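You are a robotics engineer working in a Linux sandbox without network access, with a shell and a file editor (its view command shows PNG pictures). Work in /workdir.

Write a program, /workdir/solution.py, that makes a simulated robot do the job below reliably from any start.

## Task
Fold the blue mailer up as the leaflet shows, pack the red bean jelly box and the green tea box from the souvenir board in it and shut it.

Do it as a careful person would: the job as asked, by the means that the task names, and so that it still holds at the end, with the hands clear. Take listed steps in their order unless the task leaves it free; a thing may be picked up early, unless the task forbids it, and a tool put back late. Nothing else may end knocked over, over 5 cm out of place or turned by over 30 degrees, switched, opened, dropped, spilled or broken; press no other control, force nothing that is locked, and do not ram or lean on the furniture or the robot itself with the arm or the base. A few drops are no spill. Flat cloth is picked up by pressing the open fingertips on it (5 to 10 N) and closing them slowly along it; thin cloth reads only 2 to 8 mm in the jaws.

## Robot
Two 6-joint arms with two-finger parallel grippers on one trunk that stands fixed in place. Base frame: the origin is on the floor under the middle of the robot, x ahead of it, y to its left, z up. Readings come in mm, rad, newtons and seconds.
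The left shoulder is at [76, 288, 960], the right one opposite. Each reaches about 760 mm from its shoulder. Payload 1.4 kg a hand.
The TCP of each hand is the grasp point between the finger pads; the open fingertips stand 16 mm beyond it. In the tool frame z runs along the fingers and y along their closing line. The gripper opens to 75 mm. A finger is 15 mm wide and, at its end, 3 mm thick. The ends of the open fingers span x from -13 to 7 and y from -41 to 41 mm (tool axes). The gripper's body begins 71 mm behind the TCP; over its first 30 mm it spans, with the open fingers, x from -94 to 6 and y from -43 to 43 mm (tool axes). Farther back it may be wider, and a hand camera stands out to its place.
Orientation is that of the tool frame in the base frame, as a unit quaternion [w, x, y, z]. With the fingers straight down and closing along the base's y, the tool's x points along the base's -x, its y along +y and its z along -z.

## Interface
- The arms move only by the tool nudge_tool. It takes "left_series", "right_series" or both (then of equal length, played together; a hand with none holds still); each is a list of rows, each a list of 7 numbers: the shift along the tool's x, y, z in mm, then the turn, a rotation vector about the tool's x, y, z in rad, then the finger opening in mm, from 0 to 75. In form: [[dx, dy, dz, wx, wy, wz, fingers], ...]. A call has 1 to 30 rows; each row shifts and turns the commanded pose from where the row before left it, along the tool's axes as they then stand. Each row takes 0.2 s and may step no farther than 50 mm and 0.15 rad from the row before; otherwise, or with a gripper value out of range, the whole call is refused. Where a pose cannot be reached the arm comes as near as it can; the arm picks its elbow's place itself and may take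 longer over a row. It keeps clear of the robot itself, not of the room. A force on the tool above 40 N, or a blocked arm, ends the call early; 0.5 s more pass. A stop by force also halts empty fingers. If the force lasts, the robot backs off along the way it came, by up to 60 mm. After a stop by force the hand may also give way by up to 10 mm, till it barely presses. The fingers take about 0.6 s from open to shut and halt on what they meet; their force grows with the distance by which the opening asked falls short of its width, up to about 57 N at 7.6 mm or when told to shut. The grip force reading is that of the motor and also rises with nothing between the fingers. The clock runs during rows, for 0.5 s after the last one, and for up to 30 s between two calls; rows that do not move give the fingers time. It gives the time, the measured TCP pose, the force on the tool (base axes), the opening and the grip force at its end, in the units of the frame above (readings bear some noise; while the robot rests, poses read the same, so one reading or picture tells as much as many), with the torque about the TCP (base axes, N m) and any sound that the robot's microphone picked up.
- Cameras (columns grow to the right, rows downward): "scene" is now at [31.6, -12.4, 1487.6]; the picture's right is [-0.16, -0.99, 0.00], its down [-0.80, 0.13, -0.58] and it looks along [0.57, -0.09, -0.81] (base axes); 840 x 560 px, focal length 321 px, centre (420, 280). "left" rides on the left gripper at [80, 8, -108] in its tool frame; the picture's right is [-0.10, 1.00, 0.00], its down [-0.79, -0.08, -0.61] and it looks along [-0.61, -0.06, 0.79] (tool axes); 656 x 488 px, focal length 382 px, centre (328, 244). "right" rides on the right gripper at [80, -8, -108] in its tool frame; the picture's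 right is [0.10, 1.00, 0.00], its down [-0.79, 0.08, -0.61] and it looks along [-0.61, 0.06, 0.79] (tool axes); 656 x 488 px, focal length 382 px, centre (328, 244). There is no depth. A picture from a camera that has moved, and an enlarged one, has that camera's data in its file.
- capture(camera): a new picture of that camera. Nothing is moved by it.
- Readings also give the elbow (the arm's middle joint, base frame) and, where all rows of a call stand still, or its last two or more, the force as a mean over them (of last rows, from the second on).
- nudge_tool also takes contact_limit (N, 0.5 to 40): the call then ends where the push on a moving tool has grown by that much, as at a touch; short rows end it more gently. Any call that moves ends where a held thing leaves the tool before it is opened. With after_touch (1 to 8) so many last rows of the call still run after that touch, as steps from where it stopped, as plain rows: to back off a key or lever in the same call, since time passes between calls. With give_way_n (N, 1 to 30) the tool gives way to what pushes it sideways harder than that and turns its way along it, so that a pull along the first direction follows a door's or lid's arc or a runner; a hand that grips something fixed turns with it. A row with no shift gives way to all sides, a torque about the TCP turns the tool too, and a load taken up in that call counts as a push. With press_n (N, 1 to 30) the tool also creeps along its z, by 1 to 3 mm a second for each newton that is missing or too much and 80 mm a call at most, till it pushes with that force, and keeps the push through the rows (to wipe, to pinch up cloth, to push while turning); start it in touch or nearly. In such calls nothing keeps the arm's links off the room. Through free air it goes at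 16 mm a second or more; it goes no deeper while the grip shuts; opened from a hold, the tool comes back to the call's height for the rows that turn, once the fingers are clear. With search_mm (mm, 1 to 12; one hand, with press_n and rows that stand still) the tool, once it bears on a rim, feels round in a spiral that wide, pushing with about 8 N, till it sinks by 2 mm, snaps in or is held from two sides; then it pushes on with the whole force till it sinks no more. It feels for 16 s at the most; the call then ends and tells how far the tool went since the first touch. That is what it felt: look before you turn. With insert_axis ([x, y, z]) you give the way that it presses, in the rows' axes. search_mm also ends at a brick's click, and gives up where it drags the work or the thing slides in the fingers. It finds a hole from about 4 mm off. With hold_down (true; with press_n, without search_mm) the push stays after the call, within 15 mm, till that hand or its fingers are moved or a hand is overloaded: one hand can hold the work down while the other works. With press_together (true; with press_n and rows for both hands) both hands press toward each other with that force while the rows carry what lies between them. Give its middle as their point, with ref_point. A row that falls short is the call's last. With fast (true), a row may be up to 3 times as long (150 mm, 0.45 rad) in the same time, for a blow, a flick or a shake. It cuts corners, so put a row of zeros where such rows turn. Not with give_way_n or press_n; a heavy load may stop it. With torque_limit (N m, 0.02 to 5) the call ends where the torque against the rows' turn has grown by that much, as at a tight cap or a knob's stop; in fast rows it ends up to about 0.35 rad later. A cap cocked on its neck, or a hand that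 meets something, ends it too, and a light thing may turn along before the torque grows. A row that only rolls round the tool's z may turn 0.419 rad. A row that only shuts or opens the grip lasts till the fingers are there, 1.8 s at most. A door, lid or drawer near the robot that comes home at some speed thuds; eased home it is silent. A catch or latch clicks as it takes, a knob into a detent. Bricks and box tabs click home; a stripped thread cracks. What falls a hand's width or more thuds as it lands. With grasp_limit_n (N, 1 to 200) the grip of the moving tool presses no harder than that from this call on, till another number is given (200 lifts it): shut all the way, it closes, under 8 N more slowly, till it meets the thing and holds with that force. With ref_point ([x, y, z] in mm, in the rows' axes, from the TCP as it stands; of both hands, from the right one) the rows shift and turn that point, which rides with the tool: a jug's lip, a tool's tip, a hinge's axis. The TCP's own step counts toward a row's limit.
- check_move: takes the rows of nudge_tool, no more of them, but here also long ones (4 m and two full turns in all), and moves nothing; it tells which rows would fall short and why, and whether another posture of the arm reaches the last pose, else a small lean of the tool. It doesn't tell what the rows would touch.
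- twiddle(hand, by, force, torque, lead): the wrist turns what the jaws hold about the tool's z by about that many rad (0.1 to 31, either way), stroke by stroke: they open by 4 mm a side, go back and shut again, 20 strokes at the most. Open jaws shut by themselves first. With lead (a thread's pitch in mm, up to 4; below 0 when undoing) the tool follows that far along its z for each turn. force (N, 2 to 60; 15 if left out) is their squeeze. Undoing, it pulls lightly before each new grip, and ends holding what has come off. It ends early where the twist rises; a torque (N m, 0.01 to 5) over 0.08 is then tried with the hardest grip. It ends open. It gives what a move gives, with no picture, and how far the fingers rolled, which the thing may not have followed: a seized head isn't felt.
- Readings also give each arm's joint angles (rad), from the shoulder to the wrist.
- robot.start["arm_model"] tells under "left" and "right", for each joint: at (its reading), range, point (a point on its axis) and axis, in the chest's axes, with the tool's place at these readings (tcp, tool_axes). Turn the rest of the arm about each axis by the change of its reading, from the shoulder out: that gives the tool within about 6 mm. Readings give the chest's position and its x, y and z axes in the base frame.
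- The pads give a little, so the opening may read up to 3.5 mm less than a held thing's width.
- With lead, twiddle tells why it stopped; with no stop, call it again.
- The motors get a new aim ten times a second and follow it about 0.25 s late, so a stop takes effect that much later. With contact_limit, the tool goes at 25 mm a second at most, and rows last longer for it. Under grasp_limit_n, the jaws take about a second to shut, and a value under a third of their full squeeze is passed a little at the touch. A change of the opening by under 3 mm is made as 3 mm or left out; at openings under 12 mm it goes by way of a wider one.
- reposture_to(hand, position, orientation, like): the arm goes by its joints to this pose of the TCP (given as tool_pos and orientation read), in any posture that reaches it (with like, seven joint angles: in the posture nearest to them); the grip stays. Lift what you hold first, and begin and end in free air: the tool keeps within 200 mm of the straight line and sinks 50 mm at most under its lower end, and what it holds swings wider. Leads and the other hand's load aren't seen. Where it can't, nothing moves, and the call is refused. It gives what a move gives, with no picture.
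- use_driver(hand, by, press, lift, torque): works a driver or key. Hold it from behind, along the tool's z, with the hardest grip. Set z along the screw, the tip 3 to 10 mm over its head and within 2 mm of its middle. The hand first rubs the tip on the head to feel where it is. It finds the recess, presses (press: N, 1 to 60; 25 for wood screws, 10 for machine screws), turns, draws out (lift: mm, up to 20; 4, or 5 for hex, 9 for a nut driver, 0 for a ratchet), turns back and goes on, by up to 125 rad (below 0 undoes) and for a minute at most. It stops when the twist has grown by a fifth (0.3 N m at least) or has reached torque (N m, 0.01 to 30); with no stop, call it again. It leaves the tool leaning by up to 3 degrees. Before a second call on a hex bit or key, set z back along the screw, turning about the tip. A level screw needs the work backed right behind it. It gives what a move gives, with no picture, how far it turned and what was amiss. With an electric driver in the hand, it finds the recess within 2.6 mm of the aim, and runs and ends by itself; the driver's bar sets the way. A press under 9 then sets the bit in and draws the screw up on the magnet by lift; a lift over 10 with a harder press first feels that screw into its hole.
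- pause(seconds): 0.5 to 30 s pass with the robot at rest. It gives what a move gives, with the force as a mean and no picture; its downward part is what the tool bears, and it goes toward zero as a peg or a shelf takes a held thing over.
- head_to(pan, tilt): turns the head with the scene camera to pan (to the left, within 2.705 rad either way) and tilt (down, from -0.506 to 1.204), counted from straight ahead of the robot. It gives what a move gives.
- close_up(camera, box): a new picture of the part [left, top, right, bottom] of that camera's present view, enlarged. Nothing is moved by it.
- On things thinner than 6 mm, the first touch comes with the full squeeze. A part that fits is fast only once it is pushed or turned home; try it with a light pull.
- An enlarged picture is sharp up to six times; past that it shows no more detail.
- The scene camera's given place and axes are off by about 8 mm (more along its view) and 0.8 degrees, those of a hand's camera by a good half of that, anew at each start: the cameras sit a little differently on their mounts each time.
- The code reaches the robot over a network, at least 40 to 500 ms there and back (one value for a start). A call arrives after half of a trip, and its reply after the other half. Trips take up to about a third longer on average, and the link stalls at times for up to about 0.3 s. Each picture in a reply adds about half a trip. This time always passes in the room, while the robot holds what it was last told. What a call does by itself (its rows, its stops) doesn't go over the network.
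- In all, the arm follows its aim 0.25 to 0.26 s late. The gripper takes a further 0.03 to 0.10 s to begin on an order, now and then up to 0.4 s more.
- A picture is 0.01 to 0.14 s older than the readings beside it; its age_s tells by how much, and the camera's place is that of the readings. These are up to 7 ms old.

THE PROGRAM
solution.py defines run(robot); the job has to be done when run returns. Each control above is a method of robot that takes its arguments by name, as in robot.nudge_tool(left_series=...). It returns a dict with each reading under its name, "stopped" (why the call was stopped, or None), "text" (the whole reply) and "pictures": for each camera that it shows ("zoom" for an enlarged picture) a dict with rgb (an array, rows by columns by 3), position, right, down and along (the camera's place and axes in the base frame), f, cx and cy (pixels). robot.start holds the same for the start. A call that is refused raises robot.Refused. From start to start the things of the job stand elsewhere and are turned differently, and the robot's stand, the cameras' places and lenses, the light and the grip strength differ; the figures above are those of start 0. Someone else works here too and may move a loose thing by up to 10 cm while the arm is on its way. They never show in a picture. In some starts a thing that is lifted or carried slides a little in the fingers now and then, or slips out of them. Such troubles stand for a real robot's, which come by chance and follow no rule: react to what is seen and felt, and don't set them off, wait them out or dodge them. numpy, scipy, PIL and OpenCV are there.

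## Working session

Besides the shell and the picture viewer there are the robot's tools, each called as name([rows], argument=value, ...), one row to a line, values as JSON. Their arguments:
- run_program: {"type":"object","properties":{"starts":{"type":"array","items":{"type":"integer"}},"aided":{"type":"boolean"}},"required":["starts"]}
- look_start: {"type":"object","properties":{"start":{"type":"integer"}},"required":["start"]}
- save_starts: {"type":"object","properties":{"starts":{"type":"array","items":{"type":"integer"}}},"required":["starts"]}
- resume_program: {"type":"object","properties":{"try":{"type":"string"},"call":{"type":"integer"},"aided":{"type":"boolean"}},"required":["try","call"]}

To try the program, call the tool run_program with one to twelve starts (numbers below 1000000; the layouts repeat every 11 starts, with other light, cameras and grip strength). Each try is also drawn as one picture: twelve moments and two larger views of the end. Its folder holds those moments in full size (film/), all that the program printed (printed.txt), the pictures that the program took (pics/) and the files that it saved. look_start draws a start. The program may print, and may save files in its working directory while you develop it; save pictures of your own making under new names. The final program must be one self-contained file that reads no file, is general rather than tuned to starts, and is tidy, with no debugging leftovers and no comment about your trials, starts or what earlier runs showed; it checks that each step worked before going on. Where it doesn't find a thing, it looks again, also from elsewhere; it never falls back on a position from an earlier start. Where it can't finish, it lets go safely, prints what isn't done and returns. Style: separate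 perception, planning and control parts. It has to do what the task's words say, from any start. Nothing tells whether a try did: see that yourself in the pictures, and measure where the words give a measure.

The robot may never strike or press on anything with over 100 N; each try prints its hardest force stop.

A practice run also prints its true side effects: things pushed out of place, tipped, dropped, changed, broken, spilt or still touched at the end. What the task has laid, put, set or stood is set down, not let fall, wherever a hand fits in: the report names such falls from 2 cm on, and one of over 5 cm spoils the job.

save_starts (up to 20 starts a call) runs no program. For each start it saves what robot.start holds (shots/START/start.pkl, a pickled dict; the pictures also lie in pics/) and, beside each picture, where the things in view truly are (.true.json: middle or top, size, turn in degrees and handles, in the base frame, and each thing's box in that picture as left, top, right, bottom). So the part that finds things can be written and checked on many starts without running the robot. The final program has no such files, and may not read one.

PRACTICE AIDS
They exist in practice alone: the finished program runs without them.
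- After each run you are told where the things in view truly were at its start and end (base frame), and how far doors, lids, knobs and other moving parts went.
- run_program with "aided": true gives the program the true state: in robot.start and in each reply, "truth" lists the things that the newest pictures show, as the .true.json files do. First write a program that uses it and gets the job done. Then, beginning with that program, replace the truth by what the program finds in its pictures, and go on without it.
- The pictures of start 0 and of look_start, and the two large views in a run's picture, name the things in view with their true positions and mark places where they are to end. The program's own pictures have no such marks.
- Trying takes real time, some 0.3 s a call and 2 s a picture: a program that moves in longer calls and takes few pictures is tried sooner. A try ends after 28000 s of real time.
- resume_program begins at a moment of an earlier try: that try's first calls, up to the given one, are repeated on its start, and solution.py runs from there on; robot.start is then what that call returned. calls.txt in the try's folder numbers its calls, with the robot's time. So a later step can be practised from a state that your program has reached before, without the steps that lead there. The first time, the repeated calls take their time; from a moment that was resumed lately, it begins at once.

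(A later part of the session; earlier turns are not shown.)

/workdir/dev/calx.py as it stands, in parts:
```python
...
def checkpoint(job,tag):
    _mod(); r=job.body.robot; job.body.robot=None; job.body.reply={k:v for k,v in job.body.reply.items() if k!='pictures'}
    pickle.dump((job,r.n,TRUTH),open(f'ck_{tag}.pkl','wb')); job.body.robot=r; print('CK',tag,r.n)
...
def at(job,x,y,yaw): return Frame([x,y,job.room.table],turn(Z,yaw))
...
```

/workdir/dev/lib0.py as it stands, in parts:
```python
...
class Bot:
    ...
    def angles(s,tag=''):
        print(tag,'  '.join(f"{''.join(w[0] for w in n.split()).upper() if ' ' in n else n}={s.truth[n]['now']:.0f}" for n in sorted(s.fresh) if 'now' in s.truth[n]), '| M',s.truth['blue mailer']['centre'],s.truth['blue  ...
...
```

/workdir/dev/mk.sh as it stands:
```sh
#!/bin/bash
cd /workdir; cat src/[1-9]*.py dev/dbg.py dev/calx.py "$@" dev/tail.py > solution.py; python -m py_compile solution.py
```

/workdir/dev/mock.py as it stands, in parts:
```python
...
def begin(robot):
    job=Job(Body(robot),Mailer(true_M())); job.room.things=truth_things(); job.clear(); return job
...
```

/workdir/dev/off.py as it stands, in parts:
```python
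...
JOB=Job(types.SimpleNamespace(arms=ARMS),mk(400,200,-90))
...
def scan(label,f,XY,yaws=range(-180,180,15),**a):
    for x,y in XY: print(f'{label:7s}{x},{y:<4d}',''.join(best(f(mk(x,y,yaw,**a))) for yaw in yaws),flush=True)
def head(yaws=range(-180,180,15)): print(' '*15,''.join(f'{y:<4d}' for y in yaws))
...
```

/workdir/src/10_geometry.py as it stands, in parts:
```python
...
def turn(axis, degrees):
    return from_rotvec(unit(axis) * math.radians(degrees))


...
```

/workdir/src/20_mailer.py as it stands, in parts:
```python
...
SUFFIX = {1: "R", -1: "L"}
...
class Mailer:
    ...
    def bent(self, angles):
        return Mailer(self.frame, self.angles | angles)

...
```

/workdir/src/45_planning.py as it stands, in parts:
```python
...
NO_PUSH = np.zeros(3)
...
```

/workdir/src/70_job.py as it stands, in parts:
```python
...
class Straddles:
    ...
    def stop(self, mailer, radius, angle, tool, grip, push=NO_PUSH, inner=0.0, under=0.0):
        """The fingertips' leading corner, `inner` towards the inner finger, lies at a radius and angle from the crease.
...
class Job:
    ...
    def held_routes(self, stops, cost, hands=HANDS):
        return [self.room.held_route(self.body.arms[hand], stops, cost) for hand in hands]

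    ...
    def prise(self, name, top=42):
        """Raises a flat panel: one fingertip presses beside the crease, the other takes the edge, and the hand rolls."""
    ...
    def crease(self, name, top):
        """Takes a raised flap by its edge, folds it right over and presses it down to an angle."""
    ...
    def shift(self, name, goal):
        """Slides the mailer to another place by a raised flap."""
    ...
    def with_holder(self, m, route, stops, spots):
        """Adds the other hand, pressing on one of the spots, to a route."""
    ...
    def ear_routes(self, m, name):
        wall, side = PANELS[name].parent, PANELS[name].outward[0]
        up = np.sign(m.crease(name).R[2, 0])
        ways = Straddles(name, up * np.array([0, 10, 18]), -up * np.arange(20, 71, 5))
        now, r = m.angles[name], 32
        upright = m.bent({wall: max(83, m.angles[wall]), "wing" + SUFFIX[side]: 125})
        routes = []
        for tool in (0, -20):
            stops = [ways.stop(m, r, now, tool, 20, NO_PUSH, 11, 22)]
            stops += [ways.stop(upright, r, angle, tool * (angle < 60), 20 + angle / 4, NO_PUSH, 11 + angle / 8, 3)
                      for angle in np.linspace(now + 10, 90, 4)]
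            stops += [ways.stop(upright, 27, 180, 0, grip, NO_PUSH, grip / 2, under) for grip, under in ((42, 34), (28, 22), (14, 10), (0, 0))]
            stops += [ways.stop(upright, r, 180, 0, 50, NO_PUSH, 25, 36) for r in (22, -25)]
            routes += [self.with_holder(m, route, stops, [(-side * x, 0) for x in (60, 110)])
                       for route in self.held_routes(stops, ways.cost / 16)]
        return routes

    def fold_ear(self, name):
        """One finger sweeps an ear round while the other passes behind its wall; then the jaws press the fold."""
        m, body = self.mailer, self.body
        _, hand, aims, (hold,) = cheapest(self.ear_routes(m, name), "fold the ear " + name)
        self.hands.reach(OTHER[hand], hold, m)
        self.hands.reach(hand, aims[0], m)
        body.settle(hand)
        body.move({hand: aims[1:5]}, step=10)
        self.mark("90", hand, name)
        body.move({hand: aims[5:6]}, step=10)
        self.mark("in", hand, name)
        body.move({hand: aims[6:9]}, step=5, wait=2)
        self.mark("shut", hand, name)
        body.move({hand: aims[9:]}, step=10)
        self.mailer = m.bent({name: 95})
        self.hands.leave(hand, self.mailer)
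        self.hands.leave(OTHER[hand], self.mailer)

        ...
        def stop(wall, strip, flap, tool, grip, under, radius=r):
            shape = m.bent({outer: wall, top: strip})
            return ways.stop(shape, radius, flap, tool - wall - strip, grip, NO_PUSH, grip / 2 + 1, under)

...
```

```bash
cd /workdir && python - <<'E'
p='/workdir/src/70_job.py'; s=open(p).read()
i=s.index('        now, r = m.angles[name], 32'); j=s.index('    def fold_ear')
s=s[:i]+'''        now = m.angles[name]
        upright = m.bent({wall: max(83, m.angles[wall]), "wing" + SUFFIX[side]: 125})

        def push(angle, radius):
            return upright.crease(name).R @ turn(X, angle) @ Z * 45 / radius

        routes = []
        for r, deep in ((30, 26), (24, 17)):
            stops = [ways.stop(upright, r + 6, now, 0, 20, NO_PUSH, 11, 24)]
            stops += [ways.stop(upright, r, angle, 0, 20 + angle / 5, push(angle, r), 11 + angle / 10, 3)
                      for angle in np.linspace(now + 10, 90, 4)]
            stops += [ways.stop(upright, deep, 180, 0, grip, push(90, r) * (grip > 20), grip / 2, under)
                      for grip, under in ((r + 9, r + 2), (24, 18), (12, 9), (0, 0))]
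            stops += [ways.stop(upright, radius, 180, 0, 50, NO_PUSH, 25, 36) for radius in (deep - 6, -30)]
            routes += [self.with_holder(m, route, stops, [(-side * x, 0) for x in (60, 110)])
                       for route in self.held_routes(stops, ways.cost / 16 + (30 - r) / 2)]
        return routes

'''+s[j:]
open(p,'w').write(s)
E
cat > tmp/a.py <<'E'
exec(open('/workdir/dev/off.py').read())
Y_=range(-150,-29,15); head(Y_)
for n in ('bearL','bearR'): scan(n,lambda m:JOB.ear_routes(m,n),[(380,150),(380,240),(460,220)],Y_,front=80,back=77,**W)
E
python tmp/a.py
cat > dev/e17.py <<'E'
def up(job,n):
    for _ in range(3):
        if job.mailer.angles[n]<14: job.prise(n); job.look()
def go(job,*p): job.shift('front',at(job,*p)); job.look()
def do(job,f,*a): getattr(job,f)(*a); job.look()
def run(robot):
    job=begin(robot)
    up(job,'front'); go(job,390,330,-100)
    for n in ('wingL','wingR'): up(job,n); do(job,'crease',n,178)
    go(job,480,270,5); up(job,'tuck'); do(job,'crease','tuck',178); checkpoint(job,'a')
    do(job,'turn_back',80); go(job,480,260,-15); checkpoint(job,'b'); do(job,'turn_back',140);do(job,'crease','front',150)
    go(job,410,250,-78); up(job,'innerL'); up(job,'innerR'); checkpoint(job,'c')
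    for n in ('bearL','fearL','bearR','fearR'): do(job,'fold_ear',n)
    checkpoint(job,'d'); do(job,'roll_side',1)
E
python dev/mock.py dev/e17.py 10; dev/mk.sh dev/e17.py
```

```text
                -150-135-120-105-90 -75 -60 -45 -30 
bearL  380,150   .   .   .   .  l1  l1  l4  l6   .  
bearL  380,240   .   .   .   .  l14 l1  l1  l1   .  
bearL  460,220   .   .   .   .   .  l1  l1  l12  .  
bearR  380,150   .  r6  r6  r6  r6   .   .   .   .  
bearR  380,240   .  r6  r6  r6  r6   .   .   .   .  
bearR  460,220  r6  r6  r6  r6   .   .   .   .   .  
start 10 [raise the front: l1] EXC Trouble('no way was found to move the mailer') [('run', 8), ('go', 4), ('shift', 116), ('cheapest', 27), ('cheapest', 7)]
13 calls 32s cpu 1
```

```bash
cd /workdir && ls -la . src dev && wc -l src/*.py dev/*.py
```

```text
.:
total 108
drwxr-xr-x 10 agent agent  4096 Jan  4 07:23 .
drwxr-xr-x 22 root  root   4096 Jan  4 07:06 ..
drwxr-xr-x  2 agent agent  4096 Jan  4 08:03 __pycache__
drwxr-xr-x  2 agent agent  4096 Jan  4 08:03 dev
drwxr-xr-x  2 agent agent  4096 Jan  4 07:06 pics
drwxr-xr-x 38 agent agent  4096 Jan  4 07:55 runs
drwxr-xr-x 13 agent agent  4096 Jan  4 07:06 shots
-rw-r--r--  1 agent agent 64585 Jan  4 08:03 solution.py
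drwxr-xr-x  2 agent agent  4096 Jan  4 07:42 src
drwxr-xr-x  3 agent agent  4096 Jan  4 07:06 start0
drwxr-xr-x  2 agent agent  4096 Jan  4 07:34 tmp

dev:
total 172
drwxr-xr-x  2 agent agent 4096 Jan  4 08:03 .
drwxr-xr-x 10 agent agent 4096 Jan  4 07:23 ..
-rw-r--r--  1 agent agent 2874 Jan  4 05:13 cal1.py
-rw-r--r--  1 agent agent 1499 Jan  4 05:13 cal2.py
-rw-r--r--  1 agent agent 2477 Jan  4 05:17 cal3.py
-rw-r--r--  1 agent agent  469 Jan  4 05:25 cal_0.pkl
-rw-r--r--  1 agent agent  469 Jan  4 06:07 cal_1.pkl
-rw-r--r--  1 agent agent  469 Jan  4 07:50 cal_10.pkl
-rw-r--r--  1 agent agent 3525 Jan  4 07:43 calx.py
-rw-r--r--  1 agent agent 2006 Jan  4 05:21 dbg.py
-rw-r--r--  1 agent agent  731 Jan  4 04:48 e1.py
-rw-r--r--  1 agent agent 3065 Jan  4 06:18 e10.py
-rw-r--r--  1 agent agent 3868 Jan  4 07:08 e11.py
-rw-r--r--  1 agent agent 1437 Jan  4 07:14 e12.py
-rw-r--r--  1 agent agent  242 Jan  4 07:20 e13.py
-rw-r--r--  1 agent agent  530 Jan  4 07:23 e14.py
-rw-r--r--  1 agent agent  389 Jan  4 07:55 e15.py
-rw-r--r--  1 agent agent 1706 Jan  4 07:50 e16.py
-rw-r--r--  1 agent agent  759 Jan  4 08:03 e17.py
-rw-r--r--  1 agent agent 1542 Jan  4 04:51 e2.py
-rw-r--r--  1 agent agent 1500 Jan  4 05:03 e3.py
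-rw-r--r--  1 agent agent 1239 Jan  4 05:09 e4.py
-rw-r--r--  1 agent agent   69 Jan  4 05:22 e5.py
-rw-r--r--  1 agent agent 1414 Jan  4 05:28 e6.py
-rw-r--r--  1 agent agent 1487 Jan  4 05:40 e7.py
-rw-r--r--  1 agent agent 2075 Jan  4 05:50 e8.py
-rw-r--r--  1 agent agent 3094 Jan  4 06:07 e9.py
-rw-r--r--  1 agent agent  994 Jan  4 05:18 fr1.py
-rw-r--r--  1 agent agent 5209 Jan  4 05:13 geo.py
-rw-r--r--  1 agent agent  657 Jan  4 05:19 kp.py
-rwxr-xr-x  1 agent agent  242 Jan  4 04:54 last.sh
-rw-r--r--  1 agent agent  800 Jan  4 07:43 lg.py
-rw-r--r--  1 agent agent 7555 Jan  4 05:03 lib0.py
-rwxr-xr-x  1 agent agent  131 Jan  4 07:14 mk.sh
-rw-r--r--  1 agent agent 2096 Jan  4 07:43 mock.py
-rw-r--r--  1 agent agent  643 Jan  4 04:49 mont.py
-rw-r--r--  1 agent agent 2598 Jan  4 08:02 off.py
-rw-r--r--  1 agent agent  201 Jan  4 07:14 tail.py
-rw-r--r--  1 agent agent 1509 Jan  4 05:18 tip1.py
-rw-r--r--  1 agent agent  781 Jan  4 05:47 top.py
-rw-r--r--  1 agent agent  947 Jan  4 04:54 util.py

src:
total 80
drwxr-xr-x  2 agent agent  4096 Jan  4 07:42 .
drwxr-xr-x 10 agent agent  4096 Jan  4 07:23 ..
-rw-r--r--  1 agent agent  2226 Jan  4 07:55 10_geometry.py
-rw-r--r--  1 agent agent  5564 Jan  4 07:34 20_mailer.py
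-rw-r--r--  1 agent agent  7991 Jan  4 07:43 30_arm.py
-rw-r--r--  1 agent agent  6371 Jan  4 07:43 40_vision.py
-rw-r--r--  1 agent agent 10517 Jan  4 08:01 45_planning.py
-rw-r--r--  1 agent agent  6631 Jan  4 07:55 50_control.py
-rw-r--r--  1 agent agent  2099 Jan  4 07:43 60_hands.py
-rw-r--r--  1 agent agent  3133 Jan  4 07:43 65_eyes.py
-rw-r--r--  1 agent agent 13562 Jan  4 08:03 70_job.py
    84 src/10_geometry.py
   114 src/20_mailer.py
   155 src/30_arm.py
   136 src/40_vision.py
   210 src/45_planning.py
   136 src/50_control.py
    45 src/60_hands.py
    58 src/65_eyes.py
   250 src/70_job.py
    42 dev/cal1.py
    23 dev/cal2.py
    32 dev/cal3.py
    56 dev/calx.py
    32 dev/dbg.py
    17 dev/e1.py
    46 dev/e10.py
    56 dev/e11.py
    20 dev/e12.py
     5 dev/e13.py
     9 dev/e14.py
     9 dev/e15.py
    23 dev/e16.py
    14 dev/e17.py
    26 dev/e2.py
    21 dev/e3.py
    22 dev/e4.py
     2 dev/e5.py
    21 dev/e6.py
    22 dev/e7.py
    30 dev/e8.py
    44 dev/e9.py
    19 dev/fr1.py
    83 dev/geo.py
    12 dev/kp.py
    10 dev/lg.py
   126 dev/lib0.py
    32 dev/mock.py
    11 dev/mont.py
    38 dev/off.py
     7 dev/tail.py
    21 dev/tip1.py
    12 dev/top.py
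    16 dev/util.py
  2147 total
```

```bash
cd /workdir && cat src/10_geometry.py src/20_mailer.py src/30_arm.py
```

```text
import math
import re
from collections import namedtuple
from functools import lru_cache

import cv2
import numpy as np
from scipy.spatial import cKDTree
from scipy.spatial.transform import Rotation

# ---------------------------------------------------------------------------
# Geometry (millimetres; angles in degrees unless they are joint angles)
# ---------------------------------------------------------------------------
X, Y, Z = np.eye(3)
HANDS = ("left", "right")


class Trouble(Exception):
    """A step cannot be done."""


def unit(v):
    v = np.asarray(v, float)
    return v / math.sqrt(v @ v)


def cross(a, b):
    return np.array([a[1] * b[2] - a[2] * b[1], a[2] * b[0] - a[0] * b[2], a[0] * b[1] - a[1] * b[0]])


def from_rotvec(v):
    return cv2.Rodrigues(np.asarray(v, float))[0]


def to_rotvec(R):
    return Rotation.from_matrix(R).as_rotvec()


def turn(axis, degrees):
    return from_rotvec(unit(axis) * math.radians(degrees))


def axes_from(z, x=None, y=None):
    """Axes with the given z whose x (or y) is nearest to the given direction."""
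    z = unit(z)
    if x is None:
        x = cross(y, z)
    x = unit(x - z * np.dot(x, z))
    return np.column_stack([x, cross(z, x), z])


class Frame:
    """A rigid placement: origin p and axes R."""

    def __init__(self, p=(0, 0, 0), R=np.eye(3)):
        self.p, self.R = np.asarray(p, float), R

    def __call__(self, points):
        return np.asarray(points, float) @ self.R.T + self.p

    def __matmul__(self, other):
        return Frame(self(other.p), self.R @ other.R)

    def local(self, points):
        return (np.asarray(points, float) - self.p) @ self.R

    def inverse(self):
        return Frame(-self.p @ self.R, self.R.T)

    def shifted(self, by):
        return Frame(self.p + by, self.R)

    def turned(self, R, about):
        return Frame(about + R @ (self.p - about), R @ self.R)

    def towards(self, other, share):
        return Frame(self.p + (other.p - self.p) * share, self.R @ from_rotvec(to_rotvec(self.R.T @ other.R) * share))


def placed(point, R, at):
    """The frame with axes R whose own point `at` lies on `point`."""
    return Frame(np.asarray(point, float) - R @ np.asarray(at, float), R)


# ---------------------------------------------------------------------------
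# The mailer's cut. Its frame: origin on the table under the middle of the
# floor panel, y towards the lid. Side +1 is the right one (x > 0).
# ---------------------------------------------------------------------------
CARD = 3.0
SIDES = (1, -1)
SUFFIX = {1: "R", -1: "L"}
Panel = namedtuple("Panel", "parent hinge outward outline")


def _cut():
    def mirrored(points):
        return [(-x, y) for x, y in points][::-1]

    corner = [(56 + 22 * math.cos(a), 269 + 22 * math.sin(a)) for a in np.linspace(0, math.pi / 2, 5)]
    notch = [(-11 * math.cos(a), -122 + 11 * math.sin(a)) for a in np.linspace(0, math.pi, 7)]
    ear = [(90.5, 60), (139, 60), (142.7, 64), (142.7, 104), (118, 118), (90.5, 120)]
    wing = [(83, 125), (93, 127), (103, 131.5), (113, 139.5), (124, 151.5), (138.4, 171), (138.4, 206), (83, 225.5)]
    cut = {
        "floor": Panel(None, (0, 0), (0, 1), [(-93.4, -56.5), (93.4, -56.5), (93.4, 56.5), (-93.4, 56.5)]),
        "front": Panel("floor", (0, -56.5), (0, -1), [(-90.5, -122), *notch, (90.5, -122), (90.5, -56.5), (-90.5, -56.5)]),
        "back": Panel("floor", (0, 56.5), (0, 1), [(-90.5, 56.5), (90.5, 56.5), (90.5, 122), (-90.5, 122)]),
        "lid": Panel("back", (0, 121.5), (0, 1), [(-83, 122), (83, 122), (83, 232.3), (-83, 232.3)]),
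        "tuck": Panel("lid", (0, 231), (0, 1), [(-78, 232.3), (78, 232.3), *corner, *mirrored(corner)]),
    }
    for side in SIDES:
        s = SUFFIX[side]
        for name, parent, (x, y), outline in (
                ("fear", "front", (89.7, -84), [(x, -y) for x, y in ear][::-1]),
                ("bear", "back", (89.7, 84), ear),
                ("outer", "floor", (93.4, 0), [(93.4, -58), (159, -58), (159, 58), (93.4, 58)]),
                ("top", "outer" + s, (158.2, 0), [(159, -54.2), (164.9, -54), (164.9, 54), (159, 54.2)]),
                ("inner", "top" + s, (164.9, 0), [(164.9, -54), (228.5, -51.2), (228.5, 51.2), (164.9, 54)]),
                ("wing", "lid", (82, 188), wing)):
            cut[name + s] = Panel(parent, (side * x, y), (side, 0), outline if side > 0 else mirrored(outline))
    return cut


PANELS = _cut()
NAMES = list(PANELS)
LENGTH = {name: max(np.subtract(panel.outline, panel.hinge) @ panel.outward) for name, panel in PANELS.items()}
SLOTS = [[(side * 86.4 + dx, y + dy) for dx, dy in ((-2.3, -12), (-2.3, 12), (2.3, 12), (2.3, -12))]
         for side in SIDES for y in (30, -30)]


def inside(outline, points):
    a = np.asarray(outline, float)[:, None]
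    b = np.roll(a, -1, 0)
    x, y = points[None, :, 0], points[None, :, 1]
    crossing = (b[..., 0] - a[..., 0]) * (y - a[..., 1]) / (b[..., 1] - a[..., 1] + 1e-12) + a[..., 0]
    return (((a[..., 1] > y) != (b[..., 1] > y)) & (x < crossing)).sum(0) % 2 == 1


def _edge_samples(step=5.0):
    """Rows of: panel, x, y, outward normal x, y, whether another panel joins there."""
    rows = []
    for k, (name, panel) in enumerate(PANELS.items()):
        for ring in [panel.outline] + (SLOTS if name == "floor" else []):
            for a, b in zip(np.array(ring), np.roll(ring, -1, 0)):
                count = max(1, round(np.linalg.norm(b - a) / step))
                normal = unit([b[1] - a[1], a[0] - b[0]])
                points = a + np.outer((np.arange(count) + 0.5) / count, b - a)
                joined = np.any([inside(p.outline, points + 0.8 * normal) for p in PANELS.values()], 0)
                rows += [(k, *p, *normal, j and ring is panel.outline) for p, j in zip(points, joined)]
    return np.array(rows)


EDGES = _edge_samples()


def _surface_samples(step=14.0):
    samples = {}
    for k, (name, panel) in enumerate(PANELS.items()):
        low, high = np.min(panel.outline, 0), np.max(panel.outline, 0)
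        grid = np.mgrid[low[0] + step:high[0] - 5:step, low[1] + step:high[1] - 5:step].reshape(2, -1).T
        points = np.vstack([grid[inside(panel.outline, grid)], EDGES[EDGES[:, 0] == k, 1:3][::2]])
        samples[name] = np.c_[points, np.zeros(len(points))]
    return samples


SURFACES = _surface_samples()


class Mailer:
    """The mailer as it stands: its frame and the angle of each crease (0 is flat)."""

    def __init__(self, frame, angles=None):
        self.frame = frame
        self.angles = {name: 0.0 for name in NAMES[1:]} | (angles or {})
        self.panels = {"floor": frame @ Frame([0, 0, CARD / 2])}      # a panel's own z is 0 inside the card
        for name in NAMES[1:]:
            parent, hinge, outward, _ = PANELS[name]
            R = turn([outward[1], -outward[0], 0], self.angles[name])
            self.panels[name] = self.panels[parent] @ Frame().turned(R, np.array([*hinge, 0]))

    def bent(self, angles):
        return Mailer(self.frame, self.angles | angles)

    def moved(self, frame):
        return Mailer(frame, self.angles)

    def points(self, without=()):
        return np.vstack([self.panels[name](SURFACES[name]) for name in NAMES if name not in without])

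    def crease(self, name):
        """A crease's frame: its panel turns about x, and lies along y while it is flat."""
        parent, hinge, outward, _ = PANELS[name]
        return self.panels[parent] @ Frame([*hinge, 0], axes_from(Z, y=np.array([*outward, 0.0])))

    def around(self, name, along, radius, angle, under=0.0):
        """The point at a radius and angle from a crease, `along` it, and `under` a panel standing at that angle."""
        return self.crease(name)(np.multiply.outer(along, X) + turn(X, angle) @ [0, radius, -under])


# ---------------------------------------------------------------------------
# Arm model
# ---------------------------------------------------------------------------
class Arm:
    """Kinematics of one arm, as read and as it truly stands.

    Joints: azimuth, shoulder, elbow, wrist pitch, wrist yaw, roll (rad).
    """

    LINKS = (20.0, 264.0, 252.3, 73.9)
    FOREARM_BEND = -0.2401
    WRIST_TO_TCP = np.array([44.1, 0, 166.3])
    LOW = np.array([-2.5, -1.53, 0.27, -1.53, -1.53, -2.05])
    HIGH = np.array([2.5, 2.05, 3.05, 1.53, 1.53, 2.05])
    STIFFNESS = np.array([80, 80, 80, 30, 15, 15.0])               # N m / rad
    FRICTION = np.radians([0.22, 0.72, 0.6, 0.42, 0.44, 0.4])      # how far a joint trails its command
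    BACKLASH = np.radians([0.14, 0.02, 0.01, 0.02, 0.02, 0.08])
    FLEX = np.radians([0, 0.06, 0.05, 0.45, 0.7, 0])               # per N m of weight
    # Spread of the errors: joint zeros, foot shift, foot tilt, camera shift, camera turn.
    ERROR_SPREAD = np.r_[np.radians([1, 1.5, 1.5, 3, 2, 2]), 8, 5, 5, np.radians([0.6, 0.8]),
                         5, 4, 6, np.radians([0.4, 0.4, 0.3])]
    # Balls that cover the links, as blends of shoulder, elbow, knuckle, wrist and wrist motor.
    BALLS = np.maximum(0, 1 - np.abs(np.r_[0.3, 0.55, 0.8, np.linspace(1, 2, 6), 2.5, 3, 3.5, 4][:, None] - np.arange(5)))
    UPPER_ARM = slice(0, 4)
    LOWER_ARM = slice(5, None)
    BALL_RADIUS = 35.0

    def __init__(self, hand):
        self.hand = hand
        self.side = 1 if hand == "left" else -1
        self.foot = np.array([60.0, 300 * self.side, 960])
        self.set_errors(np.zeros(len(self.ERROR_SPREAD)))

    def set_errors(self, errors):
        self.errors = errors
        self.misplaced = Frame().turned(from_rotvec([errors[9], errors[10], 0]), self.foot).shifted(errors[6:9])

    def joints(self, reply):
        j, s = reply[self.hand + "_joint angles"], self.side
        return np.array([-s * j[0], j[1], j[3], j[4], s * (j[5] - math.pi / 2), -s * j[6]])

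    def chain(self, q):
        """The tool's frame, and a point on each joint's axis with that axis."""
        out = np.array([math.cos(q[0]), math.sin(q[0]), 0])
        across = np.array([-out[1], out[0], 0])

        def way(angle):
            return math.cos(angle) * Z + math.sin(angle) * out

        pitch = q[1] + q[2] + q[3]
        shoulder = self.foot + self.LINKS[0] * out
        elbow = shoulder + self.LINKS[1] * way(q[1])
        knuckle = elbow + self.LINKS[2] * way(q[1] + q[2] + self.FOREARM_BEND)
        wrist = knuckle + self.LINKS[3] * way(pitch)
        normal = way(pitch - math.pi / 2)
        z = way(pitch) * math.cos(q[4]) + across * math.sin(q[4])
        x = -normal * math.cos(q[5]) - cross(z, normal) * math.sin(q[5])
        R = np.column_stack([x, cross(z, x), z])
        return (Frame(wrist + R @ self.WRIST_TO_TCP, R), np.array([self.foot, shoulder, elbow, knuckle, wrist, wrist]),
                np.array([Z, across, across, across, normal, z]))

    def read_pose(self, q):
        return self.chain(q)[0]

    def postures(self, p, R):
        """For true tool poses: joint readings, their margin to the limits (below 0: out of reach), the balls."""
        l0, l1, l2, l3 = self.LINKS
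        R = self.misplaced.R.T @ R
        w = self.misplaced.local(p) - R @ self.WRIST_TO_TCP - self.foot
        azimuth = np.arctan2(w[:, 1], w[:, 0])
        out = np.c_[np.cos(azimuth), np.sin(azimuth), np.zeros(len(w))]
        x, y, z = R.transpose(2, 0, 1)
        yaw = np.arcsin(np.clip(z[:, 1] * out[:, 0] - z[:, 0] * out[:, 1], -1, 1))
        pitch = (np.arctan2((z * out).sum(1), z[:, 2]) + 0.5) % (2 * math.pi) - 0.5
        r, h = np.hypot(w[:, 0], w[:, 1]) - l0 - l3 * np.sin(pitch), w[:, 2] - l3 * np.cos(pitch)
        span = np.hypot(r, h)
        bend = np.arccos(np.clip((span * span - l1 * l1 - l2 * l2) / (2 * l1 * l2), -1, 1))
        shoulder = np.arctan2(r, h) - np.arctan2(l2 * np.sin(bend), l1 + l2 * np.cos(bend))
        elbow = bend - self.FOREARM_BEND

        def upright(ahead, up):
            return out * ahead[:, None] + Z * up[:, None]

        normal = upright(-np.cos(pitch), np.sin(pitch))
        roll = np.arctan2((normal * y).sum(1), -(normal * x).sum(1))
        q = np.c_[azimuth, shoulder, elbow, pitch - shoulder - elbow, yaw, roll] - self.errors[:6]
        margin = np.minimum(np.minimum(q - self.LOW, self.HIGH - q).min(1), (l1 + l2 - 2 - span) / 60)
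        corners = [l0 * out, upright(l0 + l1 * np.sin(shoulder), l1 * np.cos(shoulder)), upright(l0 + r, h), w, w + 66 * normal]
        return q, margin, self.misplaced(self.foot + self.BALLS @ np.stack(corners, 1))

    def weight_torques(self, q):
        tool, points, axes = self.chain(q)
        masses = ((1, 1.2, (points[1] + points[2]) / 2), (2, 1.0, (points[2] + points[3]) / 2),
                  (3, 0.45, (points[3] + points[4]) / 2), (4, 0.4, points[4]), (5, 0.7, points[4] + 70 * tool.R[:, 2]))
        torques = np.zeros(6)
        for last, kg, centre in masses:
            lever = centre - points
            torques[:last + 1] += (9.81e-3 * kg * (lever[:, 0] * axes[:, 1] - lever[:, 1] * axes[:, 0]))[:last + 1]
        return torques

    def push_torques(self, q, force, at):
        """Joint torques (N m) with which the tool's point `at` exerts this force."""
        tool, points, axes = self.chain(q)
        return np.cross(axes, tool(at) - points) @ force / 1000

    def give(self, q, heading):
        """How far the links stand from the motors' readings; heading is each joint's last way of moving."""
        return self.FLEX * self.weight_torques(q) - self.BACKLASH * heading

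    def true_pose(self, q, give=0):
        return self.misplaced @ self.read_pose(q + self.errors[:6] + give)

    def true_camera(self, q, give, mount):
        e = self.errors
        return self.true_pose(q, give) @ Frame(mount.p + e[11:14], from_rotvec(e[14:17]) @ mount.R)

    def solve(self, pose):
        """Joint readings at which the tool truly stands at a pose, and their margin to the limits."""
        q, margin = (part[0] for part in self.postures(pose.p[None], pose.R[None])[:2])
        return q - self.FLEX * self.weight_torques(q), margin


# The gripper in the tool's frame. Sections of a finger: distance from its tip, least x, thickness.
TIP = np.array([0, 0, 16.0])
FINGER = np.array([(0, -6, 2.5), (30, -33, 7.5), (58, -58, 20), (74, -94, 29), (87, -94, 29)])
FINGER_EDGE = 6.5
BLOCKS = np.array([[(-94, -47, -100), (7, 47, -71)], [(-74, -30, -195), (-14, 30, -100)],
                   [(-14, -12, -135), (70, 12, -105)], [(66, -22, -140), (100, 22, -102)]], float)


def hand_hulls(opening):
    """Corners of the gripper's convex pieces."""
    fingers = [np.array([(x, side * (opening / 2 + y), TIP[2] - back) for back, least, thick in pair
                         for y in (0, thick) for x in (least, FINGER_EDGE)])
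               for side in SIDES for pair in zip(FINGER, FINGER[1:])]
    return fingers + [np.array([(x, y, z) for z in block[:, 2] for y in block[:, 1] for x in block[:, 0]])
                      for block in BLOCKS]


def hand_distance(points, opening):
    """About how far points (in the tool's frame) lie outside the gripper."""
    def outside(*excess):
        return np.sqrt(sum(np.maximum(e, 0) ** 2 for e in excess)) + np.minimum(np.maximum.reduce(excess), 0)

    x, y, z = points[..., 0], np.abs(points[..., 1]), points[..., 2]
    back, across = TIP[2] - z, y - opening / 2
    least, thick = (np.interp(back, FINGER[:, 0], FINGER[:, k]) for k in (1, 2))
    distance = outside(np.maximum(x - FINGER_EDGE, 0.74 * (least - x)), np.maximum(-across, across - thick),
                       np.maximum(-back, back - FINGER[-1, 0]))
    for low, high in BLOCKS:
        distance = np.minimum(distance, outside(np.maximum(low[0] - x, x - high[0]), y - high[1],
                                                np.maximum(low[2] - z, z - high[2])))
    return distance
```

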